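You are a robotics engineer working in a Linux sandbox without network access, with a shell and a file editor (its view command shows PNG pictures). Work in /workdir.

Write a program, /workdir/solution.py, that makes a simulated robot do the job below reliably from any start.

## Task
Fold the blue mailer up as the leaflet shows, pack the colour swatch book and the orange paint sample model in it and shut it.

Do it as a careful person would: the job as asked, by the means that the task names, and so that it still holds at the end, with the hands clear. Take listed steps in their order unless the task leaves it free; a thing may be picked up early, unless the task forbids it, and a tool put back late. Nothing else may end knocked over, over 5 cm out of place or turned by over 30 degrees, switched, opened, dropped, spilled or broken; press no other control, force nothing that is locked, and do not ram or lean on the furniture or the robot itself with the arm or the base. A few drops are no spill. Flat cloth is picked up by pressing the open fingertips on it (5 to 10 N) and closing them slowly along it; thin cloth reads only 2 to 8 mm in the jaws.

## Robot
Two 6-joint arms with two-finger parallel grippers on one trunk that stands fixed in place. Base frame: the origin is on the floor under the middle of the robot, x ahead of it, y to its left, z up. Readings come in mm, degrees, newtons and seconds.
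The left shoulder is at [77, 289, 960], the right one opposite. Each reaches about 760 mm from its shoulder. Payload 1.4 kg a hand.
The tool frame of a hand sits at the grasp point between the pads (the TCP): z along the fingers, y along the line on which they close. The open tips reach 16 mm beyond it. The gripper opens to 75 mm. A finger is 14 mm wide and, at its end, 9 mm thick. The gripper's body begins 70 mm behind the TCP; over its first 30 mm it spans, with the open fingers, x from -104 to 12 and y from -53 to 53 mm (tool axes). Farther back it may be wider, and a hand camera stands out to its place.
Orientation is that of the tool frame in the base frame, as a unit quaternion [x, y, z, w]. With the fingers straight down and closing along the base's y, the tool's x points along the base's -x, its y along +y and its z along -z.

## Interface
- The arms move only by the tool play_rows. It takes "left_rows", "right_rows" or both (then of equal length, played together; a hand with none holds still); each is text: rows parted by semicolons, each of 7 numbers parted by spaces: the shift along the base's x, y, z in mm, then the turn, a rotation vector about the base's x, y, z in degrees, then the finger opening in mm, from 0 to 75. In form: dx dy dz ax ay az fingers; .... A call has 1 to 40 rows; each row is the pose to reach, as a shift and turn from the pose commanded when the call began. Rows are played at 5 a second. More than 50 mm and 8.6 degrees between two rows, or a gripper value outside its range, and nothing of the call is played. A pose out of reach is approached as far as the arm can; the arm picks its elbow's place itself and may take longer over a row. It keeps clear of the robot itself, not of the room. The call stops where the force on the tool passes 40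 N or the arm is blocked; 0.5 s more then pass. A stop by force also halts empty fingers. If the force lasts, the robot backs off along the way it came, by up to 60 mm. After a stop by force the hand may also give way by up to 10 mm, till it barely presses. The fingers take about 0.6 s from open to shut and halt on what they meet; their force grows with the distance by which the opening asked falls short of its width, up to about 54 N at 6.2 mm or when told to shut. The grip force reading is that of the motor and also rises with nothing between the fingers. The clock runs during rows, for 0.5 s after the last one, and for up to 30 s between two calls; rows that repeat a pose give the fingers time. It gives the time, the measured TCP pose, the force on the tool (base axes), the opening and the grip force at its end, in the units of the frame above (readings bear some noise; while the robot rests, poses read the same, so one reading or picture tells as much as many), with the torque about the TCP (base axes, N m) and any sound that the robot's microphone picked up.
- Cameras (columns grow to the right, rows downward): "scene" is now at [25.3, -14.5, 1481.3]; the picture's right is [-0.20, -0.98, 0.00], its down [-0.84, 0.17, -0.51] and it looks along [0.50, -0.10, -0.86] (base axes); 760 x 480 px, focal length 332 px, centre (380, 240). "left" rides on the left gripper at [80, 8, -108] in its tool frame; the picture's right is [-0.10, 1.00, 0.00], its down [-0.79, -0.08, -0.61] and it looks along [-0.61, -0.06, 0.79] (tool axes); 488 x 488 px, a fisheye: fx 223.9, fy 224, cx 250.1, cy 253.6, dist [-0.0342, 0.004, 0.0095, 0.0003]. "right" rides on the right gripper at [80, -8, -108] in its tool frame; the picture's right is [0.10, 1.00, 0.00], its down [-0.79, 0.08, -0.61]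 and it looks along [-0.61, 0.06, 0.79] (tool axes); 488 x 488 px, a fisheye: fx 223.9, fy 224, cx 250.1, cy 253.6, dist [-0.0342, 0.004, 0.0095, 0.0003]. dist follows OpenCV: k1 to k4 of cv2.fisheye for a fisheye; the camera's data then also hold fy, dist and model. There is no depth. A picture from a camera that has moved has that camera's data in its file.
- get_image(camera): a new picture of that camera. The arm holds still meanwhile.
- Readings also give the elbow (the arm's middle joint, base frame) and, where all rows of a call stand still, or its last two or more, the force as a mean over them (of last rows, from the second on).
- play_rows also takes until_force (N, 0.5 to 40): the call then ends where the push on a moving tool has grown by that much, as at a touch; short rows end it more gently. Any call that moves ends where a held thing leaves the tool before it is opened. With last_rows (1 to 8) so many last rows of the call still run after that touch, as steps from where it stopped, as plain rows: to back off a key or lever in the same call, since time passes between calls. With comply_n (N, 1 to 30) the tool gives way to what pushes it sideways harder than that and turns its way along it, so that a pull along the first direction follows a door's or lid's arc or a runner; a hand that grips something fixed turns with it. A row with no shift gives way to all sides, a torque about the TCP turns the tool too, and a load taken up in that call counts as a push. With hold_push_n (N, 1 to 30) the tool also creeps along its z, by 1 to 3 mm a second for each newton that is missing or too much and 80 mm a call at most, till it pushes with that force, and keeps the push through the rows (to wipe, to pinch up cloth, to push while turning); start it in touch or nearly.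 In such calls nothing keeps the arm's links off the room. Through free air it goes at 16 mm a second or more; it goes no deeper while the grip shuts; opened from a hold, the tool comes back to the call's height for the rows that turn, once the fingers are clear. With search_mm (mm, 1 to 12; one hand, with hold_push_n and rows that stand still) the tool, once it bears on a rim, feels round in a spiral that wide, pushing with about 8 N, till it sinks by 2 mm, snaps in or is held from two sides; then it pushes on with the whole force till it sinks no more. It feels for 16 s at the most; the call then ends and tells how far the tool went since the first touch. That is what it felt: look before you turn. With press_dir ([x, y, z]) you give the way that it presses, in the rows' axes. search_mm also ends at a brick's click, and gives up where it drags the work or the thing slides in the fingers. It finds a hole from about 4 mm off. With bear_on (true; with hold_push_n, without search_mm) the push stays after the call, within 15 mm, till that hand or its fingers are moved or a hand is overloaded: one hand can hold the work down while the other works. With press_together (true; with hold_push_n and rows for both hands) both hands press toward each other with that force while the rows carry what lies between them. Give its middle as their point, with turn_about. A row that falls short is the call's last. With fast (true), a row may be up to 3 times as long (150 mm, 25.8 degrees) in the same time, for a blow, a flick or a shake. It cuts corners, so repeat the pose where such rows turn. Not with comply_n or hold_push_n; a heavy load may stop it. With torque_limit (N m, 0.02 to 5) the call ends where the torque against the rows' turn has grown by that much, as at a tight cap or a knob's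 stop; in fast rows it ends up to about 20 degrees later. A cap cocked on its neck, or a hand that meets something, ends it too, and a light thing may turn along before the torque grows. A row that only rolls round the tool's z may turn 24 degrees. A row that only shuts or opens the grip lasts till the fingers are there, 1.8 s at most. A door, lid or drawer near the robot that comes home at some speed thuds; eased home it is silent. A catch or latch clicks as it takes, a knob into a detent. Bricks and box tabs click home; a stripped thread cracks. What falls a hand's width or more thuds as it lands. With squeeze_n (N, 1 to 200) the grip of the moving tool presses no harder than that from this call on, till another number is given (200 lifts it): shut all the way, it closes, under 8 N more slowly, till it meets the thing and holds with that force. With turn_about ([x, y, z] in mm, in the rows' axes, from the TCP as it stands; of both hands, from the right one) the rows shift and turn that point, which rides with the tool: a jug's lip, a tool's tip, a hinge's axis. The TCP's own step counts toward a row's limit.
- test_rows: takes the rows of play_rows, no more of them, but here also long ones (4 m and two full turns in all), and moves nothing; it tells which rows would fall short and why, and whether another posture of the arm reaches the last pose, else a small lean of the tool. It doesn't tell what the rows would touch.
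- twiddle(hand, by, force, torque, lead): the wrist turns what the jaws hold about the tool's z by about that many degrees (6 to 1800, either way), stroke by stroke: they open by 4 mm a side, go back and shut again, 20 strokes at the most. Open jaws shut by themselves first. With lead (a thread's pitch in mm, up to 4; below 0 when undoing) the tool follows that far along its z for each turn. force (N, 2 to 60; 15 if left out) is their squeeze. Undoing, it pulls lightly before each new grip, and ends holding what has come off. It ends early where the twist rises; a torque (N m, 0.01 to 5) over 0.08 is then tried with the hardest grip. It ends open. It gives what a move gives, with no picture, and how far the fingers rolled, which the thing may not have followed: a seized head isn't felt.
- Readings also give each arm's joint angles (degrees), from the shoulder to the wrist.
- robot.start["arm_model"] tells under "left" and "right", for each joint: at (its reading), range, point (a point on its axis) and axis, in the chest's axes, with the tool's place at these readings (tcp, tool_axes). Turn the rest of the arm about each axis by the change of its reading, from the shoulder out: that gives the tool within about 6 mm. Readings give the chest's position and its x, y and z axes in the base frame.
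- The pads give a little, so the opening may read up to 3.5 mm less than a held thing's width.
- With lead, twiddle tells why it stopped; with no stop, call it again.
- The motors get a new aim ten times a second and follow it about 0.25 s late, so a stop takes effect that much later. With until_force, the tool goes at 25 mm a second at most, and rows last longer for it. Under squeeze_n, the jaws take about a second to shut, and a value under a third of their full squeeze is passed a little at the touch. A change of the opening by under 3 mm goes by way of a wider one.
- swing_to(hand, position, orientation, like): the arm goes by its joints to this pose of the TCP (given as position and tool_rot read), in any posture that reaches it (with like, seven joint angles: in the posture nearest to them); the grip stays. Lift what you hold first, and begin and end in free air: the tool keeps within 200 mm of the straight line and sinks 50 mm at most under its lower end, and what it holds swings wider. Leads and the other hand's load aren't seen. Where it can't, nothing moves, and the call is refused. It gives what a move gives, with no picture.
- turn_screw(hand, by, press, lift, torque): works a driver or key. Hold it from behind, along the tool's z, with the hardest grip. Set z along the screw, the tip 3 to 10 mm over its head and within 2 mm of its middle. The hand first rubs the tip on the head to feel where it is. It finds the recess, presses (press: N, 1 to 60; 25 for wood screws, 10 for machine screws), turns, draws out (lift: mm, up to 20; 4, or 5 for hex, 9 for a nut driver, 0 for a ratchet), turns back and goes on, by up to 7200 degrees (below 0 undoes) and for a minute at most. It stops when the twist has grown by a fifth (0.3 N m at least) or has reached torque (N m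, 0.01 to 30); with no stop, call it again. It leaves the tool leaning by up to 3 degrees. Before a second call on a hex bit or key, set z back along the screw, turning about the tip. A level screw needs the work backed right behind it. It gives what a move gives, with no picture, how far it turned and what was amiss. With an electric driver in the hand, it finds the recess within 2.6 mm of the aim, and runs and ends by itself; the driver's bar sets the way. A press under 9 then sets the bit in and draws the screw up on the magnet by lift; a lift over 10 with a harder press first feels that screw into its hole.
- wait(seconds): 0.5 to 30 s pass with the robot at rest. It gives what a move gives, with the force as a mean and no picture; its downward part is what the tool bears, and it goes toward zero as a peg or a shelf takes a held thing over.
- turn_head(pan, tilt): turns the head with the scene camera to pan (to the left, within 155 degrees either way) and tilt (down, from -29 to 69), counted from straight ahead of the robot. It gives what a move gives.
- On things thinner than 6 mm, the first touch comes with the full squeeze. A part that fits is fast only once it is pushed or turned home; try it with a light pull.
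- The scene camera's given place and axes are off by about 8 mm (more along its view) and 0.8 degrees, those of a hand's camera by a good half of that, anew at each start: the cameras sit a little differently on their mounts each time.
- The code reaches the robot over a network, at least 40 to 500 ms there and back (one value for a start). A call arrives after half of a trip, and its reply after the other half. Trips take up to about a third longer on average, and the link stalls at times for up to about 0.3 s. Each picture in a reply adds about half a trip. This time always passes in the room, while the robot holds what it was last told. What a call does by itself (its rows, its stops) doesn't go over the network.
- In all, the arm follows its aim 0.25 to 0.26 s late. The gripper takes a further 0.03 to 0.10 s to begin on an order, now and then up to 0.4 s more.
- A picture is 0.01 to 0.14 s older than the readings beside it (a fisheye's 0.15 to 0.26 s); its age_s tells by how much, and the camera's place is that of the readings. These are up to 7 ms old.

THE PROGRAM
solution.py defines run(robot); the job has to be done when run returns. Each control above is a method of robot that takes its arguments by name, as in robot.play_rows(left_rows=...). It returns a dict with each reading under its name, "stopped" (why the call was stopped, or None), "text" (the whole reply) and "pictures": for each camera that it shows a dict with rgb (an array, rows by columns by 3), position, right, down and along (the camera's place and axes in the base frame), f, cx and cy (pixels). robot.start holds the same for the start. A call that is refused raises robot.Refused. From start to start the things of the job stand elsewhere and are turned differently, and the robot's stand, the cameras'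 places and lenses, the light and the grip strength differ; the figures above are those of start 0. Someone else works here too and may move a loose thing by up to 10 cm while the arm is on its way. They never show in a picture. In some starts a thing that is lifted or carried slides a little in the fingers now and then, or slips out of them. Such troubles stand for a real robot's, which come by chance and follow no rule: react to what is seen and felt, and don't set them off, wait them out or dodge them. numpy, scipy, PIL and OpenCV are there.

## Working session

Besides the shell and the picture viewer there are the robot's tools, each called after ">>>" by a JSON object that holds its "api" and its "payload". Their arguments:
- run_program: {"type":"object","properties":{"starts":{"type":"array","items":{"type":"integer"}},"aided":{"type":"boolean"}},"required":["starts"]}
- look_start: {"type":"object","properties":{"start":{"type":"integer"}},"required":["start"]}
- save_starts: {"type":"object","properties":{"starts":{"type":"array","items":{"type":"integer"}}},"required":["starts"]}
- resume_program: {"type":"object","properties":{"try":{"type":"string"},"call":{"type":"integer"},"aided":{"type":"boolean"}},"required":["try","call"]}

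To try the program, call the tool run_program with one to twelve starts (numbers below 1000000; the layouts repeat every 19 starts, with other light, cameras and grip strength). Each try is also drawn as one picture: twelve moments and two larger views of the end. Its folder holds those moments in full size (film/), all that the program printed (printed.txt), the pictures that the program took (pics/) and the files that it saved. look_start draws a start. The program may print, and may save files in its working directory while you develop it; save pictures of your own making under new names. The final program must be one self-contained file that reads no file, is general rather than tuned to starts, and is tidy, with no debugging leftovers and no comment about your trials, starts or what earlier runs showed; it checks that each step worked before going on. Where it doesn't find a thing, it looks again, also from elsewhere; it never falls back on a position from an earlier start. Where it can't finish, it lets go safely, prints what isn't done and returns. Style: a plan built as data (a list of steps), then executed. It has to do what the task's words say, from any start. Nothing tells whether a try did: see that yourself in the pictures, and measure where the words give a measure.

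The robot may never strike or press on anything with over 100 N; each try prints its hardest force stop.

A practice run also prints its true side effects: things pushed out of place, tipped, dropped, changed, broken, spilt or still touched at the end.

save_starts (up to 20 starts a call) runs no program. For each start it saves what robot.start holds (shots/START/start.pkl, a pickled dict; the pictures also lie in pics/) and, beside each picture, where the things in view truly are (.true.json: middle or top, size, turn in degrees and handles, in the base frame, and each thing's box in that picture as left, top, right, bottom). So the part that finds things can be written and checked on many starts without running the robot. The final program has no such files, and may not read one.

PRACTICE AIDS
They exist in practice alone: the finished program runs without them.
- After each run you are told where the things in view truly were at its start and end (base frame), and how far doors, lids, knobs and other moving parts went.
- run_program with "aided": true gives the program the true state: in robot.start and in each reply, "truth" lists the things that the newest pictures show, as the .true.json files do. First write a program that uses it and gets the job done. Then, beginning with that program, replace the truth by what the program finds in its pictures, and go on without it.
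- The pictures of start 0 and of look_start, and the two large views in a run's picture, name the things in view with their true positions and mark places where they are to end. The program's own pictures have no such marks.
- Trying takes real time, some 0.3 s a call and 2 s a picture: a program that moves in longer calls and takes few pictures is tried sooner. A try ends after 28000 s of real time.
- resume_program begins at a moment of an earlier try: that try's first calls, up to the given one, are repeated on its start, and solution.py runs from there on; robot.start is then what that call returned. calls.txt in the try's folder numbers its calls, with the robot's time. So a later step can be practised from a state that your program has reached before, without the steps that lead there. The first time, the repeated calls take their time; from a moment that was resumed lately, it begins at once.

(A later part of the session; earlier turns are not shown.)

>>> {"api": "run_program", "payload": {"starts": [95,96,97,98,101,103,106,108,109,110,111,112], "aided": true}}

```text
start 95: the program ran to its end; ended at 779 s after 438 calls; force stops 0; side effects: none; picture: runs/040_start95/film.png
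truly, at the start (base frame, mm): blue mailer middle [473.0, 72.0, 741.0], turned -33.0 degrees; colour swatch book middle [445.0, -289.0, 752.0], turned 86.0 degrees; blue mailer inside top [475.0, 75.0, 743.0], turned -33.0 degrees; orange paint sample model middle [521.0, -292.0, 753.0], turned 91.0 degrees; blue mailer left lid wing middle [478.0, 262.0, 741.0], turned to 0.0 degrees (shut 90.0, open 0.0); blue mailer left back ear middle [427.0, 198.0, 741.0], turned to 0.0 degrees (shut 90.0, open 0.0); blue mailer left inner wall middle [317.0, 173.0, 741.0], turned to -0.0 degrees (shut 90.0, open 0.0); blue mailer tuck flap middle [603.0, 273.0, 741.0], turned to -0.0 degrees (shut 90.0, open 0.0); blue mailer left wall top middle [345.0, 155.0, 741.0], turned to -0.0 degrees (shut 90.0, open 0.0); white sample tray middle [481.0, -291.0, 745.0], turned 88.0 degrees; blue mailer lid middle [561.0, 208.0, 741.0], turned to -0.0 degrees (shut 90.0, open 0.0); blue mailer left outer wall middle [373.0, 137.0, 741.0], turned to -0.0 degrees (shut 90.0, open 0.0); blue mailer back wall middle [518.0, 141.0, 741.0], turned to -0.0 degrees (shut 90.0, open 0.0)
truly, at the end (base frame, mm): blue mailer middle [439.0, 89.0, 741.0], turned -73.0 degrees; colour swatch book middle [445.0, -289.0, 752.0], turned 86.0 degrees; blue mailer inside top [443.0, 90.0, 743.0], turned -73.0 degrees; orange paint sample model middle [521.0, -292.0, 753.0], turned 91.0 degrees; blue mailer left lid wing middle [464.0, 201.0, 852.0], turned to -0.4 degrees (shut 90.0, open 0.0); blue mailer left wall top middle [414.0, 170.0, 803.0], turned to 81.0 degrees (shut 90.0, open 0.0); blue mailer left outer wall middle [413.0, 174.0, 772.0], turned to 89.6 degrees (shut 90.0, open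 0.0); white sample tray middle [481.0, -291.0, 745.0], turned 88.0 degrees; blue mailer left inner wall middle [415.0, 167.0, 774.0], turned to 98.3 degrees (shut 90.0, open 0.0); blue mailer tuck flap middle [495.0, 106.0, 929.0], turned to -0.1 degrees (shut 90.0, open 0.0); blue mailer lid middle [493.0, 106.0, 852.0], turned to 1.4 degrees (shut 90.0, open 0.0); blue mailer front wall middle [389.0, 73.0, 772.0], turned to 86.7 degrees (shut 90.0, open 0.0); blue mailer back wall middle [490.0, 105.0, 772.0], turned to 87.0 degrees (shut 90.0, open 0.0); blue mailer right wall top middle [465.0, 8.0, 803.0], turned to 81.1 degrees (shut 90.0, open 0.0)
truly, parts that move: blue mailer left lid wing turns from 90 (shut) to 0 (open) degrees: 0 at the start, -0.8 to 1.1 on the way, -0.4 at the end; blue mailer left back ear turns from 90 (shut) to 0 (open) degrees: 0 at the start, -1 to 149.7 on the way, 89.5 at the end; blue mailer left inner wall turns from 90 (shut) to 0 (open) degrees: -0 at the start, -0.1 to 109.8 on the way, 98.3 at the end; blue mailer tuck flap turns from 90 (shut) to 0 (open) degrees: -0 at the start, -4.7 to 0.9 on the way, -0.1 at the end; blue mailer left wall top turns from 90 (shut) to 0 (open) degrees: -0 at the start, -0.1 to 98.6 on the way, 81 at the end; blue mailer lid turns from 90 (shut) to 0 (open) degrees: -0 at the start, -1 to 12 on the way, 1.4 at the end; blue mailer left outer wall turns from 90 (shut) to 0 (open) degrees: -0 at the start, -0 to 90.4 on the way, 89.6 at the end; blue mailer back wall turns from 90 (shut) to 0 (open) degrees: -0 at the start, -0.1 to 139.5 on the way, 87 at the end

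start 96: the program ran to its end; ended at 383 s after 199 calls; force stops 0; side effects: none; picture: runs/040_start96/film.png
truly, at the start (base frame, mm): blue mailer middle [414.0, 288.0, 741.0], turned 150.0 degrees; colour swatch book middle [315.0, -129.0, 752.0], turned 47.0 degrees; blue mailer inside top [412.0, 285.0, 743.0], turned 150.0 degrees; orange paint sample model middle [373.0, -179.0, 753.0], turned 52.0 degrees; blue mailer back wall middle [373.0, 217.0, 741.0], turned to -0.0 degrees (shut 90.0, open 0.0); blue mailer right back ear middle [281.0, 272.0, 741.0], turned to 0.0 degrees (shut 90.0, open 0.0); blue mailer lid middle [333.0, 147.0, 741.0], turned to -0.0 degrees (shut 90.0, open 0.0); blue mailer right lid wing middle [247.0, 197.0, 741.0], turned to 0.0 degrees (shut 90.0, open 0.0); blue mailer right outer wall middle [311.0, 348.0, 741.0], turned to -0.0 degrees (shut 90.0, open 0.0); blue mailer right wall top middle [282.0, 364.0, 741.0], turned to -0.0 degrees (shut 90.0, open 0.0); blue mailer tuck flap middle [295.0, 81.0, 741.0], turned to -0.0 degrees (shut 90.0, open 0.0); blue mailer left back ear middle [467.0, 165.0, 741.0], turned to 0.0 degrees (shut 90.0, open 0.0); blue mailer left lid wing middle [420.0, 98.0, 741.0], turned to 0.0 degrees (shut 90.0, open 0.0); blue mailer right inner wall middle [253.0, 381.0, 741.0], turned to -0.0 degrees (shut 90.0, open 0.0); blue mailer front wall middle [455.0, 359.0, 741.0], turned to 0.0 degrees (shut 90.0, open 0.0); blue mailer right front ear middle [361.0, 412.0, 741.0], turned to -0.0 degrees (shut 90.0, open 0.0)
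truly, at the end (base frame, mm): blue mailer middle [398.0, 301.0, 741.0], turned -142.0 degrees; colour swatch book middle [315.0, -129.0, 752.0], turned 47.0 degrees; blue mailer inside top [401.0, 298.0, 743.0], turned -142.0 degrees; orange paint sample model middle [373.0, -179.0, 753.0], turned 52.0 degrees; blue mailer front wall middle [361.0, 348.0, 771.0], turned to 75.3 degrees (shut 90.0, open 0.0); blue mailer right front ear middle [275.0, 285.0, 768.0], turned to -12.7 degrees (shut 90.0, open 0.0); blue mailer left front ear middle [443.0, 417.0, 769.0], turned to -9.1 degrees (shut 90.0, open 0.0); blue mailer right outer wall middle [305.0, 227.0, 742.0], turned to 0.2 degrees (shut 90.0, open 0.0); blue mailer right wall top middle [278.0, 206.0, 742.0], turned to 0.0 degrees (shut 90.0, open 0.0); blue mailer back wall middle [442.0, 246.0, 766.0], turned to 52.6 degrees (shut 90.0, open 0.0); blue mailer right inner wall middle [253.0, 186.0, 742.0], turned to -0.0 degrees (shut 90.0, open 0.0); blue mailer right back ear middle [357.0, 180.0, 765.0], turned to 0.0 degrees (shut 90.0, open 0.0); blue mailer lid middle [472.0, 209.0, 830.0], turned to 0.9 degrees (shut 90.0, open 0.0); blue mailer left outer wall middle [491.0, 375.0, 742.0], turned to 0.1 degrees (shut 90.0, open 0.0); blue mailer right lid wing middle [394.0, 147.0, 830.0], turned to 0.1 degrees (shut 90.0, open 0.0); blue mailer left wall top middle [518.0, 396.0, 742.0], turned to -0.2 degrees (shut 90.0, open 0.0)
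truly, parts that move: blue mailer back wall turns from 90 (shut) to 0 (open) degrees: -0 at the start, -0.1 to 101.5 on the way, 52.6 at the end; blue mailer right back ear turns from 90 (shut) to 0 (open) degrees: 0 at the start, 0 to 0 on the way, 0 at the end; blue mailer lid turns from 90 (shut) to 0 (open) degrees: -0 at the start, -0 to 11.1 on the way, 0.9 at the end; blue mailer right lid wing turns from 90 (shut) to 0 (open) degrees: 0 at the start, 0 to 0.1 on the way, 0.1 at the end; blue mailer right outer wall turns from 90 (shut) to 0 (open) degrees: -0 at the start, -0 to 0.6 on the way, 0.2 at the end; blue mailer right wall top turns from 90 (shut) to 0 (open) degrees: -0 at the start, -0.1 to 0.1 on the way, 0 at the end; blue mailer tuck flap turns from 90 (shut) to 0 (open) degrees: -0 at the start, -0 to 2 on the way, 1.3 at the end; blue mailer left back ear turns from 90 (shut) to 0 (open) degrees: 0 at the start, 0 to 0.7 on the way, 0.6 at the end

start 97: the program ran to its end; ended at 769 s after 397 calls; force stops 0; side effects: none; picture: runs/040_start97/film.png
truly, at the start (base frame, mm): blue mailer middle [333.0, 200.0, 741.0], turned -67.0 degrees; colour swatch book middle [461.0, -184.0, 752.0], turned -60.0 degrees; blue mailer inside top [337.0, 202.0, 743.0], turned -67.0 degrees; orange paint sample model middle [396.0, -224.0, 753.0], turned -55.0 degrees; blue mailer front wall middle [258.0, 168.0, 741.0], turned to 0.0 degrees (shut 90.0, open 0.0); blue mailer left front ear middle [217.0, 268.0, 741.0], turned to -0.0 degrees (shut 90.0, open 0.0); blue mailer left outer wall middle [286.0, 310.0, 741.0], turned to -0.0 degrees (shut 90.0, open 0.0); blue mailer right front ear middle [301.0, 70.0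, 741.0], turned to -0.0 degrees (shut 90.0, open 0.0); blue mailer back wall middle [409.0, 233.0, 741.0], turned to -0.0 degrees (shut 90.0, open 0.0); blue mailer right outer wall middle [379.0, 91.0, 741.0], turned to -0.0 degrees (shut 90.0, open 0.0); blue mailer left wall top middle [273.0, 341.0, 741.0], turned to -0.0 degrees (shut 90.0, open 0.0); blue mailer left back ear middle [365.0, 331.0, 741.0], turned to 0.0 degrees (shut 90.0, open 0.0); blue mailer right wall top middle [393.0, 60.0, 741.0], turned to -0.0 degrees (shut 90.0, open 0.0); blue mailer left inner wall middle [260.0, 371.0, 741.0], turned to -0.0 degrees (shut 90.0, open 0.0); blue mailer right back ear middle [449.0, 133.0, 741.0], turned to 0.0 degrees (shut 90.0, open 0.0); blue mailer right inner wall middle [406.0, 29.0, 741.0], turned to -0.0 degrees (shut 90.0, open 0.0)
truly, at the end (base frame, mm): blue mailer middle [343.0, 101.0, 742.0], turned -112.0 degrees; colour swatch book middle [461.0, -184.0, 752.0], turned -60.0 degrees; blue mailer inside top [347.0, 100.0, 743.0], turned -112.0 degrees; orange paint sample model middle [396.0, -224.0, 753.0], turned -55.0 degrees; blue mailer left front ear middle [312.0, 229.0, 756.0], turned to 0.0 degrees (shut 90.0, open 0.0); blue mailer left inner wall middle [412.0, 273.0, 742.0], turned to -0.0 degrees (shut 90.0, open 0.0); blue mailer left wall top middle [400.0, 243.0, 742.0], turned to -0.0 degrees (shut 90.0, open 0.0); blue mailer left outer wall middle [387.0, 211.0, 742.0], turned to 0.3 degrees (shut 90.0, open 0.0); white sample tray middle [430.0, -203.0, 745.0], turned -58.0 degrees; blue mailer front wall middle [271.0, 130.0, 757.0], turned to 30.2 degrees (shut 90.0, open 0.0); blue mailer left back ear middle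 [458.0, 171.0, 742.0], turned to 0.2 degrees (shut 90.0, open 0.0); blue mailer right inner wall middle [274.0, -71.0, 742.0], turned to -0.0 degrees (shut 90.0, open 0.0); blue mailer right wall top middle [286.0, -41.0, 742.0], turned to -0.1 degrees (shut 90.0, open 0.0); blue mailer back wall middle [419.0, 70.0, 742.0], turned to -0.0 degrees (shut 90.0, open 0.0); blue mailer right front ear middle [232.0, 30.0, 756.0], turned to 0.1 degrees (shut 90.0, open 0.0); blue mailer left lid wing middle [531.0, 133.0, 742.0], turned to 0.2 degrees (shut 90.0, open 0.0)
truly, parts that move: blue mailer front wall turns from 90 (shut) to 0 (open) degrees: 0 at the start, 0 to 66.2 on the way, 30.2 at the end; blue mailer left front ear turns from 90 (shut) to 0 (open) degrees: -0 at the start, -0 to 0.1 on the way, 0 at the end; blue mailer left outer wall turns from 90 (shut) to 0 (open) degrees: -0 at the start, -0 to 0.6 on the way, 0.3 at the end; blue mailer right front ear turns from 90 (shut) to 0 (open) degrees: -0 at the start, -0 to 0.2 on the way, 0.1 at the end; blue mailer back wall turns from 90 (shut) to 0 (open) degrees: -0 at the start, -0 to -0 on the way, -0 at the end; blue mailer right outer wall turns from 90 (shut) to 0 (open) degrees: -0 at the start, -0 to 0.3 on the way, 0.1 at the end; blue mailer left wall top turns from 90 (shut) to 0 (open) degrees: -0 at the start, -0 to -0 on the way, -0 at the end; blue mailer left back ear turns from 90 (shut) to 0 (open) degrees: 0 at the start, 0 to 0.2 on the way, 0.2 at the end

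start 98: the program ran to its end; ended at 1187 s after 603 calls; force stops 0; side effects: none; picture: runs/040_start98/film.png
truly, at the start (base frame, mm): blue mailer middle [411.0, 312.0, 741.0], turned -73.0 degrees; colour swatch book middle [502.0, -52.0, 752.0], turned -116.0 degrees; blue mailer inside top [415.0, 313.0, 743.0], turned -73.0 degrees; orange paint sample model middle [433.0, -22.0, 753.0], turned -111.0 degrees; blue mailer front wall middle [333.0, 287.0, 741.0], turned to 0.0 degrees (shut 90.0, open 0.0); blue mailer right front ear middle [366.0, 185.0, 741.0], turned to -0.0 degrees (shut 90.0, open 0.0); blue mailer left front ear middle [302.0, 390.0, 741.0], turned to -0.0 degrees (shut 90.0, open 0.0); blue mailer right outer wall middle [446.0, 198.0, 741.0], turned to -0.0 degrees (shut 90.0, open 0.0); blue mailer right wall top middle [456.0, 166.0, 741.0], turned to -0.0 degrees (shut 90.0, open 0.0); blue mailer left outer wall middle [376.0, 425.0, 741.0], turned to -0.0 degrees (shut 90.0, open 0.0); blue mailer right inner wall middle [466.0, 134.0, 741.0], turned to -0.0 degrees (shut 90.0, open 0.0); blue mailer back wall middle [489.0, 336.0, 741.0], turned to -0.0 degrees (shut 90.0, open 0.0); blue mailer right back ear middle [520.0, 233.0, 741.0], turned to 0.0 degrees (shut 90.0, open 0.0); blue mailer left wall top middle [366.0, 458.0, 741.0], turned to -0.0 degrees (shut 90.0, open 0.0); blue mailer left back ear middle [456.0, 438.0, 741.0], turned to 0.0 degrees (shut 90.0, open 0.0); blue mailer left inner wall middle [356.0, 489.0, 741.0], turned to -0.0 degrees (shut 90.0, open 0.0)
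truly, at the end (base frame, mm): blue mailer middle [376.0, 103.0, 741.0], turned -145.0 degrees; blue mailer inside top [378.0, 99.0, 743.0], turned -145.0 degrees; orange paint sample model middle [374.0, 108.0, 768.0], turned 34.0 degrees; blue mailer front wall middle [346.0, 147.0, 772.0], turned to 85.5 degrees (shut 90.0, open 0.0); blue mailer tuck flap middle [348.0, 143.0, 771.0], turned to 88.1 degrees (shut 90.0, open 0.0); blue mailer left wall top middle [446.0, 151.0, 803.0], turned to 84.5 degrees (shut 90.0, open 0.0); blue mailer lid middle [376.0, 103.0, 800.0], turned to 91.4 degrees (shut 90.0, open 0.0); blue mailer left lid wing middle [440.0, 146.0, 778.0], turned to 89.0 degrees (shut 90.0, open 0.0); blue mailer left inner wall middle [443.0, 149.0, 773.0], turned to 94.8 degrees (shut 90.0, open 0.0); blue mailer left outer wall middle [449.0, 153.0, 772.0], turned to 89.6 degrees (shut 90.0, open 0.0); blue mailer right wall top middle [306.0, 54.0, 803.0], turned to 82.0 degrees (shut 90.0, open 0.0); blue mailer right lid wing middle [313.0, 58.0, 778.0], turned to 89.0 degrees (shut 90.0, open 0.0); blue mailer right inner wall middle [309.0, 57.0, 774.0], turned to 97.2 degrees (shut 90.0, open 0.0); blue mailer right outer wall middle [303.0, 53.0, 772.0], turned to 89.6 degrees (shut 90.0, open 0.0); blue mailer back wall middle [405.0, 61.0, 772.0], turned to 91.3 degrees (shut 90.0, open 0.0); white sample tray middle [476.0, -59.0, 745.0], turned -122.0 degrees
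truly, parts that move: blue mailer front wall turns from 90 (shut) to 0 (open) degrees: 0 at the start, 0 to 147 on the way, 85.5 at the end; blue mailer right front ear turns from 90 (shut) to 0 (open) degrees: -0 at the start, -24.5 to 138.5 on the way, 89.4 at the end; blue mailer left front ear turns from 90 (shut) to 0 (open) degrees: -0 at the start, -24.5 to 148.6 on the way, 89.4 at the end; blue mailer right outer wall turns from 90 (shut) to 0 (open) degrees: -0 at the start, -0 to 90.4 on the way, 89.6 at the end; blue mailer right wall top turns from 90 (shut) to 0 (open) degrees: -0 at the start, -0.1 to 98.3 on the way, 82 at the end; blue mailer left outer wall turns from 90 (shut) to 0 (open) degrees: -0 at the start, -0 to 90.4 on the way, 89.6 at the end; blue mailer right inner wall turns from 90 (shut) to 0 (open) degrees: -0 at the start, -0 to 110.6 on the way, 97.2 at the end; blue mailer back wall turns from 90 (shut) to 0 (open) degrees: -0 at the start, -0.3 to 139.8 on the way, 91.3 at the end

start 101: the program ran to its end; ended at 1028 s after 558 calls; force stops 0; side effects: none; picture: runs/040_start101/film.png
truly, at the start (base frame, mm): blue mailer middle [481.0, 114.0, 741.0], turned -77.0 degrees; colour swatch book middle [475.0, -227.0, 752.0], turned -91.0 degrees; blue mailer inside top [485.0, 115.0, 743.0], turned -77.0 degrees; orange paint sample model middle [399.0, -228.0, 753.0], turned -86.0 degrees; blue mailer left front ear middle [378.0, 200.0, 741.0], turned to -0.0 degrees (shut 90.0, open 0.0); blue mailer front wall middle [402.0, 95.0, 741.0], turned to 0.0 degrees (shut 90.0, open 0.0); white sample tray middle [439.0, -228.0, 745.0], turned -89.0 degrees; blue mailer left outer wall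 middle [454.0, 230.0, 741.0], turned to -0.0 degrees (shut 90.0, open 0.0); blue mailer left wall top middle [446.0, 263.0, 741.0], turned to -0.0 degrees (shut 90.0, open 0.0); blue mailer left inner wall middle [438.0, 295.0, 741.0], turned to -0.0 degrees (shut 90.0, open 0.0); blue mailer right front ear middle [427.0, -9.0, 741.0], turned to -0.0 degrees (shut 90.0, open 0.0); blue mailer left back ear middle [535.0, 237.0, 741.0], turned to 0.0 degrees (shut 90.0, open 0.0); blue mailer right inner wall middle [524.0, -67.0, 741.0], turned to -0.0 degrees (shut 90.0, open 0.0); blue mailer back wall middle [561.0, 133.0, 741.0], turned to -0.0 degrees (shut 90.0, open 0.0); blue mailer right wall top middle [516.0, -35.0, 741.0], turned to -0.0 degrees (shut 90.0, open 0.0); blue mailer right outer wall middle [508.0, -2.0, 741.0], turned to -0.0 degrees (shut 90.0, open 0.0)
truly, at the end (base frame, mm): blue mailer middle [448.0, 64.0, 741.0], turned -42.0 degrees; colour swatch book middle [435.0, 61.0, 751.0], turned -42.0 degrees; blue mailer inside top [450.0, 67.0, 743.0], turned -42.0 degrees; white sample tray middle [447.0, -224.0, 745.0], turned -89.0 degrees; blue mailer left wall top middle [384.0, 121.0, 802.0], turned to 92.8 degrees (shut 90.0, open 0.0); blue mailer left outer wall middle [382.0, 123.0, 772.0], turned to 89.6 degrees (shut 90.0, open 0.0); blue mailer left lid wing middle [391.0, 117.0, 778.0], turned to 89.0 degrees (shut 90.0, open 0.0); blue mailer left inner wall middle [387.0, 118.0, 773.0], turned to 86.5 degrees (shut 90.0, open 0.0); blue mailer left front ear middle [363.0, 97.0, 773.0], turned to 89.4 degrees (shut 90.0, open 0.0); blue mailer back wall middle [482.0, 101.0, 772.0], turned to 91.3 degrees (shut 90.0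, open 0.0); blue mailer lid middle [448.0, 64.0, 800.0], turned to 91.4 degrees (shut 90.0, open 0.0); blue mailer tuck flap middle [415.0, 27.0, 771.0], turned to 88.1 degrees (shut 90.0, open 0.0); blue mailer front wall middle [411.0, 23.0, 772.0], turned to 84.5 degrees (shut 90.0, open 0.0)
truly, parts that move: blue mailer left front ear turns from 90 (shut) to 0 (open) degrees: -0 at the start, -22.3 to 144.3 on the way, 89.4 at the end; blue mailer front wall turns from 90 (shut) to 0 (open) degrees: 0 at the start, 0 to 146.3 on the way, 84.5 at the end; blue mailer left outer wall turns from 90 (shut) to 0 (open) degrees: -0 at the start, -0 to 90.4 on the way, 89.6 at the end; blue mailer left wall top turns from 90 (shut) to 0 (open) degrees: -0 at the start, -0.1 to 98.3 on the way, 92.8 at the end; blue mailer left inner wall turns from 90 (shut) to 0 (open) degrees: -0 at the start, -0 to 109.3 on the way, 86.5 at the end; blue mailer right front ear turns from 90 (shut) to 0 (open) degrees: -0 at the start, -22.3 to 144.4 on the way, 89.4 at the end; blue mailer left back ear turns from 90 (shut) to 0 (open) degrees: 0 at the start, -1.1 to 142.4 on the way, 89.5 at the end; blue mailer right inner wall turns from 90 (shut) to 0 (open) degrees: -0 at the start, -0 to 109 on the way, 85.9 at the end

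start 103: the program ran to its end; ended at 947 s after 488 calls; force stops 0; side effects: sample tray was pushed out of place; picture: runs/040_start103/film.png
truly, at the start (base frame, mm): blue mailer middle [421.0, 259.0, 741.0], turned -178.0 degrees; colour swatch book middle [315.0, -107.0, 752.0], turned 8.0 degrees; blue mailer inside top [421.0, 255.0, 743.0], turned -178.0 degrees; orange paint sample model middle [328.0, -182.0, 753.0], turned 13.0 degrees; blue mailer right outer wall middle [302.0, 255.0, 741.0], turned to -0.0 degrees (shut 90.0, open 0.0); blue mailer right back ear middle [316.0, 175.0, 741.0], turned to 0.0 degrees (shut 90.0, open 0.0); blue mailer right wall top middle [268.0, 254.0, 741.0], turned to -0.0 degrees (shut 90.0, open 0.0); blue mailer back wall middle [423.0, 176.0, 741.0], turned to -0.0 degrees (shut 90.0, open 0.0); white sample tray middle [321.0, -143.0, 745.0], turned 10.0 degrees; blue mailer right front ear middle [310.0, 336.0, 741.0], turned to -0.0 degrees (shut 90.0, open 0.0); blue mailer front wall middle [418.0, 340.0, 741.0], turned to 0.0 degrees (shut 90.0, open 0.0); blue mailer right inner wall middle [235.0, 253.0, 741.0], turned to -0.0 degrees (shut 90.0, open 0.0); blue mailer right lid wing middle [327.0, 93.0, 741.0], turned to 0.0 degrees (shut 90.0, open 0.0); blue mailer lid middle [426.0, 96.0, 741.0], turned to -0.0 degrees (shut 90.0, open 0.0); blue mailer tuck flap middle [428.0, 20.0, 741.0], turned to -0.0 degrees (shut 90.0, open 0.0); blue mailer left outer wall middle [539.0, 262.0, 741.0], turned to -0.0 degrees (shut 90.0, open 0.0)
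truly, at the end (base frame, mm): blue mailer middle [540.0, 131.0, 741.0], turned -61.0 degrees; colour swatch book middle [533.0, 128.0, 751.0], turned -61.0 degrees; blue mailer inside top [544.0, 133.0, 743.0], turned -61.0 degrees; orange paint sample model middle [386.0, 45.0, 762.0], turned -60.0 degrees; blue mailer left lid wing middle [542.0, 245.0, 852.0], turned to -0.6 degrees (shut 90.0, open 0.0); blue mailer left wall top middle [500.0, 206.0, 803.0], turned to 85.6 degrees (shut 90.0, open 0.0); blue mailer left front ear middle [471.0, 190.0, 773.0], turned to 89.4 degrees (shut 90.0, open 0.0); blue mailer left outer wall middle [498.0, 209.0, 772.0], turned to 89.5 degrees (shut 90.0, open 0.0); blue mailer left inner wall middle [501.0, 202.0, 773.0], turned to 93.7 degrees (shut 90.0, open 0.0); blue mailer tuck flap middle [592.0, 159.0, 929.0], turned to -0.0 degrees (shut 90.0, open 0.0); white sample tray middle [439.0, 72.0, 781.0], turned -61.0 degrees; blue mailer front wall middle [492.0, 105.0, 771.0], turned to 83.2 degrees (shut 90.0, open 0.0); blue mailer lid middle [589.0, 157.0, 852.0], turned to -0.4 degrees (shut 90.0, open 0.0); blue mailer back wall middle [586.0, 156.0, 772.0], turned to 88.2 degrees (shut 90.0, open 0.0)
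truly, parts that move: blue mailer right outer wall turns from 90 (shut) to 0 (open) degrees: -0 at the start, -0 to 90.4 on the way, 89.6 at the end; blue mailer right back ear turns from 90 (shut) to 0 (open) degrees: 0 at the start, -7 to 151.1 on the way, 89.4 at the end; blue mailer right wall top turns from 90 (shut) to 0 (open) degrees: -0 at the start, -0 to 93.3 on the way, 80.8 at the end; blue mailer back wall turns from 90 (shut) to 0 (open) degrees: -0 at the start, -0 to 139.6 on the way, 88.2 at the end; blue mailer right front ear turns from 90 (shut) to 0 (open) degrees: -0 at the start, -27.6 to 142.1 on the way, 89.4 at the end; blue mailer front wall turns from 90 (shut) to 0 (open) degrees: 0 at the start, 0 to 148 on the way, 83.2 at the end; blue mailer right inner wall turns from 90 (shut) to 0 (open) degrees: -0 at the start, -0 to 109.1 on the way, 98.5 at the end; blue mailer right lid wing turns from 90 (shut) to 0 (open) degrees: 0 at the start, -0.3 to 0.1 on the way, -0.2 at the end

start 106: the program ran to its end; ended at 743 s after 367 calls; force stops 0; side effects: none; picture: runs/040_start106/film.png
truly, at the start (base frame, mm): blue mailer middle [512.0, 85.0, 741.0], turned 43.0 degrees; colour swatch book middle [416.0, -222.0, 752.0], turned 142.0 degrees; blue mailer inside top [509.0, 88.0, 743.0], turned 43.0 degrees; orange paint sample model middle [460.0, -160.0, 753.0], turned 147.0 degrees; blue mailer left inner wall middle [375.0, -40.0, 741.0], turned to -0.0 degrees (shut 90.0, open 0.0); blue mailer left wall top middle [399.0, -18.0, 741.0], turned to -0.0 degrees (shut 90.0, open 0.0); white sample tray middle [437.0, -192.0, 745.0], turned 144.0 degrees; blue mailer left outer wall middle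 [424.0, 5.0, 741.0], turned to -0.0 degrees (shut 90.0, open 0.0); blue mailer left front ear middle [487.0, -47.0, 741.0], turned to -0.0 degrees (shut 90.0, open 0.0); blue mailer left back ear middle [378.0, 72.0, 741.0], turned to 0.0 degrees (shut 90.0, open 0.0); blue mailer tuck flap middle [350.0, 261.0, 741.0], turned to -0.0 degrees (shut 90.0, open 0.0); blue mailer left lid wing middle [329.0, 138.0, 741.0], turned to 0.0 degrees (shut 90.0, open 0.0); blue mailer right lid wing middle [475.0, 272.0, 741.0], turned to 0.0 degrees (shut 90.0, open 0.0); blue mailer front wall middle [567.0, 25.0, 741.0], turned to 0.0 degrees (shut 90.0, open 0.0); blue mailer lid middle [402.0, 205.0, 741.0], turned to -0.0 degrees (shut 90.0, open 0.0); blue mailer back wall middle [456.0, 146.0, 741.0], turned to -0.0 degrees (shut 90.0, open 0.0)
truly, at the end (base frame, mm): blue mailer middle [544.0, 82.0, 742.0], turned 3.0 degrees; colour swatch book middle [416.0, -222.0, 752.0], turned 142.0 degrees; blue mailer inside top [543.0, 86.0, 743.0], turned 3.0 degrees; orange paint sample model middle [460.0, -160.0, 753.0], turned 147.0 degrees; blue mailer left lid wing middle [437.0, 240.0, 742.0], turned to 0.3 degrees (shut 90.0, open 0.0); white sample tray middle [437.0, -192.0, 745.0], turned 144.0 degrees; blue mailer tuck flap middle [532.0, 321.0, 742.0], turned to 0.4 degrees (shut 90.0, open 0.0); blue mailer left back ear middle [432.0, 158.0, 742.0], turned to 0.2 degrees (shut 90.0, open 0.0); blue mailer lid middle [536.0, 244.0, 741.0], turned to 0.0 degrees (shut 90.0, open 0.0); blue mailer left inner wall middle [358.0, 73.0, 742.0], turned to 0.0 degrees (shut 90.0, open 0.0); blue mailer left wall top middle [391.0, 75.0, 742.0], turned to 0.0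 degrees (shut 90.0, open 0.0); blue mailer left outer wall middle [425.0, 77.0, 742.0], turned to 0.0 degrees (shut 90.0, open 0.0); blue mailer back wall middle [540.0, 164.0, 742.0], turned to -0.0 degrees (shut 90.0, open 0.0); blue mailer right lid wing middle [635.0, 249.0, 742.0], turned to 0.3 degrees (shut 90.0, open 0.0)
truly, parts that move: blue mailer left inner wall turns from 90 (shut) to 0 (open) degrees: -0 at the start, -0 to -0 on the way, 0 at the end; blue mailer left wall top turns from 90 (shut) to 0 (open) degrees: -0 at the start, -0 to -0 on the way, 0 at the end; blue mailer left outer wall turns from 90 (shut) to 0 (open) degrees: -0 at the start, -0 to -0 on the way, 0 at the end; blue mailer left front ear turns from 90 (shut) to 0 (open) degrees: -0 at the start, -0 to -0 on the way, -0 at the end; blue mailer left back ear turns from 90 (shut) to 0 (open) degrees: 0 at the start, 0 to 0.3 on the way, 0.2 at the end; blue mailer tuck flap turns from 90 (shut) to 0 (open) degrees: -0 at the start, -0 to 0.5 on the way, 0.4 at the end; blue mailer left lid wing turns from 90 (shut) to 0 (open) degrees: 0 at the start, 0 to 0.3 on the way, 0.3 at the end; blue mailer right lid wing turns from 90 (shut) to 0 (open) degrees: 0 at the start, 0 to 0.4 on the way, 0.3 at the end

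start 108: the program ran to its end; ended at 686 s after 340 calls; force stops 0; side effects: none; picture: runs/040_start108/film.png
truly, at the start (base frame, mm): blue mailer middle [310.0, 294.0, 741.0], turned -123.0 degrees; colour swatch book middle [466.0, -165.0, 752.0], turned -146.0 degrees; blue mailer inside top [314.0, 291.0, 743.0], turned -123.0 degrees; orange paint sample model middle [422.0, -103.0, 753.0], turned -141.0 degrees; blue mailer back wall middle [379.0, 249.0, 741.0], turned to -0.0 degrees (shut 90.0, open 0.0); blue mailer front wall middle [242.0, 338.0, 741.0], turned to 0.0 degrees (shut 90.0, open 0.0); blue mailer left outer wall middle [375.0, 393.0, 741.0], turned to -0.0 degrees (shut 90.0, open 0.0); blue mailer left back ear middle [437.0, 340.0, 741.0], turned to 0.0 degrees (shut 90.0, open 0.0); blue mailer left front ear middle [302.0, 428.0, 741.0], turned to -0.0 degrees (shut 90.0, open 0.0); blue mailer left wall top middle [394.0, 422.0, 741.0], turned to -0.0 degrees (shut 90.0, open 0.0); blue mailer right outer wall middle [245.0, 194.0, 741.0], turned to -0.0 degrees (shut 90.0, open 0.0); blue mailer right back ear middle [319.0, 159.0, 741.0], turned to 0.0 degrees (shut 90.0, open 0.0); blue mailer lid middle [446.0, 205.0, 741.0], turned to -0.0 degrees (shut 90.0, open 0.0); blue mailer right front ear middle [184.0, 248.0, 741.0], turned to -0.0 degrees (shut 90.0, open 0.0); blue mailer left inner wall middle [412.0, 449.0, 741.0], turned to -0.0 degrees (shut 90.0, open 0.0); blue mailer left lid wing middle [501.0, 288.0, 741.0], turned to 0.0 degrees (shut 90.0, open 0.0)
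truly, at the end (base frame, mm): blue mailer middle [373.0, 109.0, 793.0], turned -49.0 degrees; colour swatch book middle [465.0, -170.0, 752.0], turned -146.0 degrees; orange paint sample model middle [421.0, -108.0, 753.0], turned -141.0 degrees; blue mailer left front ear middle [340.0, 193.0, 826.0], turned to 89.4 degrees (shut 90.0, open 0.0); blue mailer left outer wall middle [338.0, 196.0, 794.0], turned to 89.5 degrees (shut 90.0, open 0.0); blue mailer left lid wing middle [392.0, 258.0, 742.0], turned to 0.5 degrees (shut 90.0, open 0.0); blue mailer front wall middle [394.0, 128.0, 849.0], turned to 83.6 degrees (shut 90.0, open 0.0); white sample tray middle [444.0, -142.0, 745.0], turned -145.0 degrees; blue mailer lid middle [458.0, 183.0, 742.0], turned to 0.6 degrees (shut 90.0, open 0.0); blue mailer tuck flap middle [515.0, 233.0, 743.0], turned to 0.9 degrees (shut 90.0, open 0.0); blue mailer right front ear middle [463.0, 46.0, 852.0], turned to -8.8 degrees (shut 90.0, open 0.0); blue mailer right lid wing middle [523.0, 108.0, 742.0], turned to -0.1 degrees (shut 90.0, open 0.0); blue mailer right inner wall middle [497.0, -29.0, 793.0], turned to 0.8 degrees (shut 90.0, open 0.0)
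truly, parts that move: blue mailer back wall turns from 90 (shut) to 0 (open) degrees: -0 at the start, -0.1 to 139.7 on the way, 88.4 at the end; blue mailer front wall turns from 90 (shut) to 0 (open) degrees: 0 at the start, 0 to 147.8 on the way, 83.6 at the end; blue mailer left outer wall turns from 90 (shut) to 0 (open) degrees: -0 at the start, -0.1 to 90.5 on the way, 89.5 at the end; blue mailer left back ear turns from 90 (shut) to 0 (open) degrees: 0 at the start, -1.2 to 147.3 on the way, 89.4 at the end; blue mailer left front ear turns from 90 (shut) to 0 (open) degrees: -0 at the start, -26.9 to 143.7 on the way, 89.4 at the end; blue mailer left wall top turns from 90 (shut) to 0 (open) degrees: -0 at the start, -0 to 98.1 on the way, 84.9 at the end; blue mailer right outer wall turns from 90 (shut) to 0 (open) degrees: -0 at the start, -0 to 1.1 on the way, 1.1 at the end; blue mailer right back ear turns from 90 (shut) to 0 (open) degrees: 0 at the start, -7.3 to 0.7 on the way, -1 at the end

start 109: the program ran to its end; ended at 904 s after 516 calls; force stops 0; side effects: none; picture: runs/040_start109/film.png
truly, at the start (base frame, mm): blue mailer middle [427.0, 276.0, 741.0], turned -70.0 degrees; colour swatch book middle [502.0, -77.0, 752.0], turned -67.0 degrees; blue mailer inside top [431.0, 277.0, 743.0], turned -70.0 degrees; orange paint sample model middle [434.0, -110.0, 753.0], turned -62.0 degrees; blue mailer front wall middle [350.0, 248.0, 741.0], turned to 0.0 degrees (shut 90.0, open 0.0); blue mailer right front ear middle [388.0, 147.0, 741.0], turned to -0.0 degrees (shut 90.0, open 0.0); blue mailer left front ear middle [315.0, 349.0, 741.0], turned to -0.0 degrees (shut 90.0, open 0.0); blue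 mailer right outer wall middle [468.0, 164.0, 741.0], turned to -0.0 degrees (shut 90.0, open 0.0); blue mailer left outer wall middle [387.0, 388.0, 741.0], turned to -0.0 degrees (shut 90.0, open 0.0); blue mailer right wall top middle [479.0, 132.0, 741.0], turned to -0.0 degrees (shut 90.0, open 0.0); blue mailer left wall top middle [375.0, 420.0, 741.0], turned to -0.0 degrees (shut 90.0, open 0.0); blue mailer back wall middle [504.0, 304.0, 741.0], turned to -0.0 degrees (shut 90.0, open 0.0); blue mailer right inner wall middle [491.0, 101.0, 741.0], turned to -0.0 degrees (shut 90.0, open 0.0); blue mailer left inner wall middle [364.0, 451.0, 741.0], turned to -0.0 degrees (shut 90.0, open 0.0); blue mailer right back ear middle [540.0, 203.0, 741.0], turned to 0.0 degrees (shut 90.0, open 0.0); blue mailer left back ear middle [466.0, 405.0, 741.0], turned to 0.0 degrees (shut 90.0, open 0.0)
truly, at the end (base frame, mm): blue mailer middle [376.0, 226.0, 741.0], turned -77.0 degrees; colour swatch book middle [372.0, 233.0, 751.0], turned -76.0 degrees; blue mailer inside top [380.0, 227.0, 743.0], turned -77.0 degrees; orange paint sample model middle [438.0, -122.0, 753.0], turned -61.0 degrees; blue mailer left inner wall middle [339.0, 391.0, 794.0], turned to 3.9 degrees (shut 90.0, open 0.0); blue mailer left lid wing middle [422.0, 338.0, 851.0], turned to 4.2 degrees (shut 90.0, open 0.0); blue mailer left wall top middle [344.0, 368.0, 770.0], turned to 16.6 degrees (shut 90.0, open 0.0); blue mailer left front ear middle [324.0, 303.0, 774.0], turned to 86.0 degrees (shut 90.0, open 0.0); blue mailer left outer wall middle [350.0, 339.0, 755.0], turned to 25.4 degrees (shut 90.0, open 0.0); blue mailer left back ear middle [391.0, 323.0, 775.0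], turned to 74.5 degrees (shut 90.0, open 0.0); blue mailer tuck flap middle [454.0, 244.0, 927.0], turned to -0.0 degrees (shut 90.0, open 0.0); blue mailer lid middle [445.0, 241.0, 851.0], turned to 5.3 degrees (shut 90.0, open 0.0); blue mailer front wall middle [321.0, 213.0, 771.0], turned to 80.7 degrees (shut 90.0, open 0.0); blue mailer back wall middle [432.0, 239.0, 771.0], turned to 77.5 degrees (shut 90.0, open 0.0); blue mailer right inner wall middle [397.0, 131.0, 805.0], turned to 69.3 degrees (shut 90.0, open 0.0); blue mailer right front ear middle [362.0, 132.0, 774.0], turned to 81.1 degrees (shut 90.0, open 0.0)
truly, parts that move: blue mailer front wall turns from 90 (shut) to 0 (open) degrees: 0 at the start, 0 to 147.1 on the way, 80.7 at the end; blue mailer right front ear turns from 90 (shut) to 0 (open) degrees: -0 at the start, -24.8 to 137.7 on the way, 81.1 at the end; blue mailer left front ear turns from 90 (shut) to 0 (open) degrees: -0 at the start, -24.8 to 146.1 on the way, 86 at the end; blue mailer right outer wall turns from 90 (shut) to 0 (open) degrees: -0 at the start, -0 to 90.5 on the way, 51.6 at the end; blue mailer left outer wall turns from 90 (shut) to 0 (open) degrees: -0 at the start, -0 to 90.4 on the way, 25.4 at the end; blue mailer right wall top turns from 90 (shut) to 0 (open) degrees: -0 at the start, -0 to 79.7 on the way, 42.5 at the end; blue mailer left wall top turns from 90 (shut) to 0 (open) degrees: -0 at the start, -0 to 16.8 on the way, 16.6 at the end; blue mailer back wall turns from 90 (shut) to 0 (open) degrees: -0 at the start, -0.1 to 140 on the way, 77.5 at the end

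start 110: the program ran to its end; ended at 499 s after 222 calls; force stops 0; side effects: none; picture: runs/040_start110/film.png
truly, at the start (base frame, mm): blue mailer middle [366.0, 271.0, 741.0], turned -47.0 degrees; colour swatch book middle [269.0, -11.0, 752.0], turned 104.0 degrees; blue mailer inside top [369.0, 274.0, 743.0], turned -47.0 degrees; orange paint sample model middle [342.0, 11.0, 753.0], turned 109.0 degrees; white sample tray middle [304.0, -1.0, 745.0], turned 106.0 degrees; blue mailer left outer wall middle [285.0, 358.0, 741.0], turned to -0.0 degrees (shut 90.0, open 0.0); blue mailer left wall top middle [262.0, 383.0, 741.0], turned to -0.0 degrees (shut 90.0, open 0.0); blue mailer left front ear middle [234.0, 295.0, 741.0], turned to -0.0 degrees (shut 90.0, open 0.0); blue mailer left inner wall middle [240.0, 407.0, 741.0], turned to -0.0 degrees (shut 90.0, open 0.0); blue mailer left back ear middle [352.0, 404.0, 741.0], turned to 0.0 degrees (shut 90.0, open 0.0); blue mailer front wall middle [306.0, 215.0, 741.0], turned to 0.0 degrees (shut 90.0, open 0.0); blue mailer back wall middle [426.0, 327.0, 741.0], turned to -0.0 degrees (shut 90.0, open 0.0); blue mailer right front ear middle [380.0, 137.0, 741.0], turned to -0.0 degrees (shut 90.0, open 0.0); blue mailer left lid wing middle [418.0, 454.0, 741.0], turned to 0.0 degrees (shut 90.0, open 0.0); blue mailer lid middle [485.0, 381.0, 741.0], turned to -0.0 degrees (shut 90.0, open 0.0); blue mailer right wall top middle [470.0, 158.0, 741.0], turned to -0.0 degrees (shut 90.0, open 0.0)
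truly, at the end (base frame, mm): blue mailer middle [407.0, 385.0, 741.0], turned -126.0 degrees; colour swatch book middle [269.0, -11.0, 752.0], turned 104.0 degrees; blue mailer inside top [410.0, 383.0, 743.0], turned -126.0 degrees; orange paint sample model middle [342.0, 11.0, 753.0], turned 109.0 degrees; blue mailer right front ear middle [292.0, 336.0, 768.0], turned to -12.5 degrees (shut 90.0, open 0.0); blue mailer front wall middle [359.0, 420.0, 771.0], turned to 74.2 degrees (shut 90.0, open 0.0); blue mailer right outer wall middle [337.0, 289.0, 742.0], turned to 0.2 degrees (shut 90.0, open 0.0); blue mailer right wall top middle [317.0, 262.0, 742.0], turned to 0.6 degrees (shut 90.0, open 0.0); blue mailer left front ear middle [420.0, 509.0, 768.0], turned to -9.2 degrees (shut 90.0, open 0.0); blue mailer right inner wall middle [298.0, 235.0, 743.0], turned to 0.4 degrees (shut 90.0, open 0.0); blue mailer right back ear middle [399.0, 257.0, 765.0], turned to 0.4 degrees (shut 90.0, open 0.0); blue mailer right lid wing middle [444.0, 235.0, 830.0], turned to -0.4 degrees (shut 90.0, open 0.0); blue mailer back wall middle [464.0, 344.0, 766.0], turned to 52.6 degrees (shut 90.0, open 0.0); blue mailer lid middle [503.0, 315.0, 830.0], turned to 1.0 degrees (shut 90.0, open 0.0); blue mailer tuck flap middle [539.0, 289.0, 892.0], turned to 0.9 degrees (shut 90.0, open 0.0); blue mailer left outer wall middle [477.0, 481.0, 742.0], turned to 0.1 degrees (shut 90.0, open 0.0)
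truly, parts that move: blue mailer left outer wall turns from 90 (shut) to 0 (open) degrees: -0 at the start, -0 to 2.5 on the way, 0.1 at the end; blue mailer left wall top turns from 90 (shut) to 0 (open) degrees: -0 at the start, -0 to 0.1 on the way, 0.1 at the end; blue mailer left front ear turns from 90 (shut) to 0 (open) degrees: -0 at the start, -27.8 to 0.1 on the way, -9.2 at the end; blue mailer left inner wall turns from 90 (shut) to 0 (open) degrees: -0 at the start, -0 to -0 on the way, -0 at the end; blue mailer left back ear turns from 90 (shut) to 0 (open) degrees: 0 at the start, 0 to 2.3 on the way, 1.2 at the end; blue mailer front wall turns from 90 (shut) to 0 (open) degrees: 0 at the start, 0 to 148.1 on the way, 74.2 at the end; blue mailer back wall turns from 90 (shut) to 0 (open) degrees: -0 at the start, -0.1 to 100.8 on the way, 52.6 at the end; blue mailer right front ear turns from 90 (shut) to 0 (open) degrees: -0 at the start, -27.8 to 0.2 on the way, -12.5 at the end

start 111: the program ran to its end; ended at 1007 s after 477 calls; force stops 0; side effects: none; picture: runs/040_start111/film.png
truly, at the start (base frame, mm): blue mailer middle [379.0, 108.0, 741.0], turned -80.0 degrees; colour swatch book middle [533.0, -203.0, 752.0], turned 93.0 degrees; blue mailer inside top [383.0, 108.0, 743.0], turned -80.0 degrees; orange paint sample model middle [609.0, -196.0, 753.0], turned 98.0 degrees; blue mailer front wall middle [299.0, 93.0, 741.0], turned to 0.0 degrees (shut 90.0, open 0.0); blue mailer right front ear middle [319.0, -12.0, 741.0], turned to -0.0 degrees (shut 90.0, open 0.0); blue mailer left front ear middle [281.0, 199.0, 741.0], turned to -0.0 degrees (shut 90.0, open 0.0); blue mailer right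 outer wall middle [400.0, -10.0, 741.0], turned to -0.0 degrees (shut 90.0, open 0.0); blue mailer left outer wall middle [358.0, 225.0, 741.0], turned to -0.0 degrees (shut 90.0, open 0.0); blue mailer right wall top middle [406.0, -43.0, 741.0], turned to -0.0 degrees (shut 90.0, open 0.0); blue mailer left wall top middle [353.0, 258.0, 741.0], turned to -0.0 degrees (shut 90.0, open 0.0); blue mailer back wall middle [460.0, 122.0, 741.0], turned to -0.0 degrees (shut 90.0, open 0.0); blue mailer right inner wall middle [412.0, -75.0, 741.0], turned to -0.0 degrees (shut 90.0, open 0.0); blue mailer left inner wall middle [347.0, 290.0, 741.0], turned to -0.0 degrees (shut 90.0, open 0.0); blue mailer right back ear middle [477.0, 16.0, 741.0], turned to 0.0 degrees (shut 90.0, open 0.0); blue mailer left back ear middle [440.0, 227.0, 741.0], turned to 0.0 degrees (shut 90.0, open 0.0)
truly, at the end (base frame, mm): blue mailer middle [404.0, 157.0, 741.0], turned -74.0 degrees; colour swatch book middle [533.0, -203.0, 752.0], turned 93.0 degrees; blue mailer inside top [408.0, 158.0, 743.0], turned -74.0 degrees; orange paint sample model middle [609.0, -196.0, 753.0], turned 98.0 degrees; blue mailer left lid wing middle [431.0, 268.0, 852.0], turned to 0.1 degrees (shut 90.0, open 0.0); blue mailer left wall top middle [381.0, 239.0, 803.0], turned to 84.1 degrees (shut 90.0, open 0.0); blue mailer left outer wall middle [380.0, 242.0, 772.0], turned to 89.5 degrees (shut 90.0, open 0.0); blue mailer left inner wall middle [382.0, 235.0, 774.0], turned to 95.2 degrees (shut 90.0, open 0.0); blue mailer tuck flap middle [460.0, 173.0, 929.0], turned to 0.4 degrees (shut 90.0, open 0.0); blue mailer lid middle [458.0, 172.0, 852.0], turned to 1.3 degrees (shut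 90.0, open 0.0); blue mailer front wall middle [353.0, 142.0, 772.0], turned to 85.7 degrees (shut 90.0, open 0.0); blue mailer back wall middle [455.0, 171.0, 772.0], turned to 87.1 degrees (shut 90.0, open 0.0); blue mailer right wall top middle [428.0, 75.0, 803.0], turned to 83.5 degrees (shut 90.0, open 0.0); blue mailer right front ear middle [398.0, 66.0, 772.0], turned to 89.4 degrees (shut 90.0, open 0.0); blue mailer right inner wall middle [427.0, 79.0, 774.0], turned to 95.8 degrees (shut 90.0, open 0.0); blue mailer right lid wing middle [485.0, 77.0, 852.0], turned to -0.1 degrees (shut 90.0, open 0.0)
truly, parts that move: blue mailer front wall turns from 90 (shut) to 0 (open) degrees: 0 at the start, 0 to 146.1 on the way, 85.7 at the end; blue mailer right front ear turns from 90 (shut) to 0 (open) degrees: -0 at the start, -21.8 to 139.2 on the way, 89.4 at the end; blue mailer left front ear turns from 90 (shut) to 0 (open) degrees: -0 at the start, -21.8 to 143.7 on the way, 89.4 at the end; blue mailer right outer wall turns from 90 (shut) to 0 (open) degrees: -0 at the start, -0 to 90.4 on the way, 89.5 at the end; blue mailer left outer wall turns from 90 (shut) to 0 (open) degrees: -0 at the start, -0 to 90.4 on the way, 89.5 at the end; blue mailer right wall top turns from 90 (shut) to 0 (open) degrees: -0 at the start, -0 to 98 on the way, 83.5 at the end; blue mailer left wall top turns from 90 (shut) to 0 (open) degrees: -0 at the start, -0 to 97.7 on the way, 84.1 at the end; blue mailer back wall turns from 90 (shut) to 0 (open) degrees: -0 at the start, -0 to 139.9 on the way, 87.1 at the end

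start 112: the program ran to its end; ended at 972 s after 545 calls; force stops 0; side effects: none; picture: runs/040_start112/film.png
truly, at the start (base frame, mm): blue mailer middle [429.0, 126.0, 741.0], turned 138.0 degrees; colour swatch book middle [385.0, -326.0, 752.0], turned 168.0 degrees; blue mailer inside top [426.0, 123.0, 743.0], turned 138.0 degrees; orange paint sample model middle [398.0, -251.0, 753.0], turned 173.0 degrees; blue mailer back wall middle [374.0, 65.0, 741.0], turned to -0.0 degrees (shut 90.0, open 0.0); blue mailer right back ear middle [295.0, 137.0, 741.0], turned to 0.0 degrees (shut 90.0, open 0.0); blue mailer lid middle [321.0, 5.0, 741.0], turned to -0.0 degrees (shut 90.0, open 0.0); blue mailer right lid wing middle [247.0, 71.0, 741.0], turned to 0.0 degrees (shut 90.0, open 0.0); white sample tray middle [391.0, -290.0, 745.0], turned 170.0 degrees; blue mailer right outer wall middle [340.0, 205.0, 741.0], turned to -0.0 degrees (shut 90.0, open 0.0); blue mailer tuck flap middle [270.0, -53.0, 741.0], turned to -0.0 degrees (shut 90.0, open 0.0); blue mailer right wall top middle [314.0, 228.0, 741.0], turned to -0.0 degrees (shut 90.0, open 0.0); blue mailer left back ear middle [456.0, -5.0, 741.0], turned to 0.0 degrees (shut 90.0, open 0.0); blue mailer left lid wing middle [395.0, -61.0, 741.0], turned to 0.0 degrees (shut 90.0, open 0.0); blue mailer right inner wall middle [290.0, 250.0, 741.0], turned to -0.0 degrees (shut 90.0, open 0.0); blue mailer front wall middle [483.0, 188.0, 741.0], turned to 0.0 degrees (shut 90.0, open 0.0)
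truly, at the end (base frame, mm): blue mailer middle [452.0, 84.0, 741.0], turned -63.0 degrees; blue mailer inside top [456.0, 86.0, 743.0], turned -63.0 degrees; white sample tray middle [392.0, -293.0, 745.0], turned 170.0 degrees; blue mailer left wall top middle [413.0, 160.0, 803.0], turned to 82.9 degrees (shut 90.0, open 0.0); blue mailer left outer wall middle [412.0, 163.0, 772.0], turned to 89.6 degrees (shut 90.0, open 0.0); blue mailer left front ear middle [386.0, 146.0, 772.0], turned to 89.4 degrees (shut 90.0, open 0.0); blue mailer left inner wall middle [415.0, 157.0, 774.0], turned to 96.4 degrees (shut 90.0, open 0.0); blue mailer left lid wing middle [418.0, 154.0, 778.0], turned to 89.0 degrees (shut 90.0, open 0.0); blue mailer lid middle [452.0, 84.0, 800.0], turned to 91.4 degrees (shut 90.0, open 0.0); blue mailer tuck flap middle [409.0, 62.0, 771.0], turned to 88.1 degrees (shut 90.0, open 0.0); blue mailer front wall middle [405.0, 60.0, 772.0], turned to 86.6 degrees (shut 90.0, open 0.0); blue mailer back wall middle [497.0, 108.0, 772.0], turned to 91.3 degrees (shut 90.0, open 0.0)
truly, parts that move: blue mailer back wall turns from 90 (shut) to 0 (open) degrees: -0 at the start, -0.4 to 140.2 on the way, 91.3 at the end; blue mailer right back ear turns from 90 (shut) to 0 (open) degrees: 0 at the start, -8.2 to 146.8 on the way, 89.4 at the end; blue mailer lid turns from 90 (shut) to 0 (open) degrees: -0 at the start, -2.8 to 91.4 on the way, 91.4 at the end; blue mailer right lid wing turns from 90 (shut) to 0 (open) degrees: 0 at the start, 0 to 147.7 on the way, 89 at the end; blue mailer right outer wall turns from 90 (shut) to 0 (open) degrees: -0 at the start, -0 to 90.4 on the way, 89.5 at the end; blue mailer tuck flap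 turns from 90 (shut) to 0 (open) degrees: -0 at the start, -1.4 to 130.2 on the way, 88.1 at the end; blue mailer right wall top turns from 90 (shut) to 0 (open) degrees: -0 at the start, -0 to 98.7 on the way, 83.4 at the end; blue mailer left back ear turns from 90 (shut) to 0 (open) degrees: 0 at the start, -1.2 to 140.5 on the way, 89.5 at the end
```

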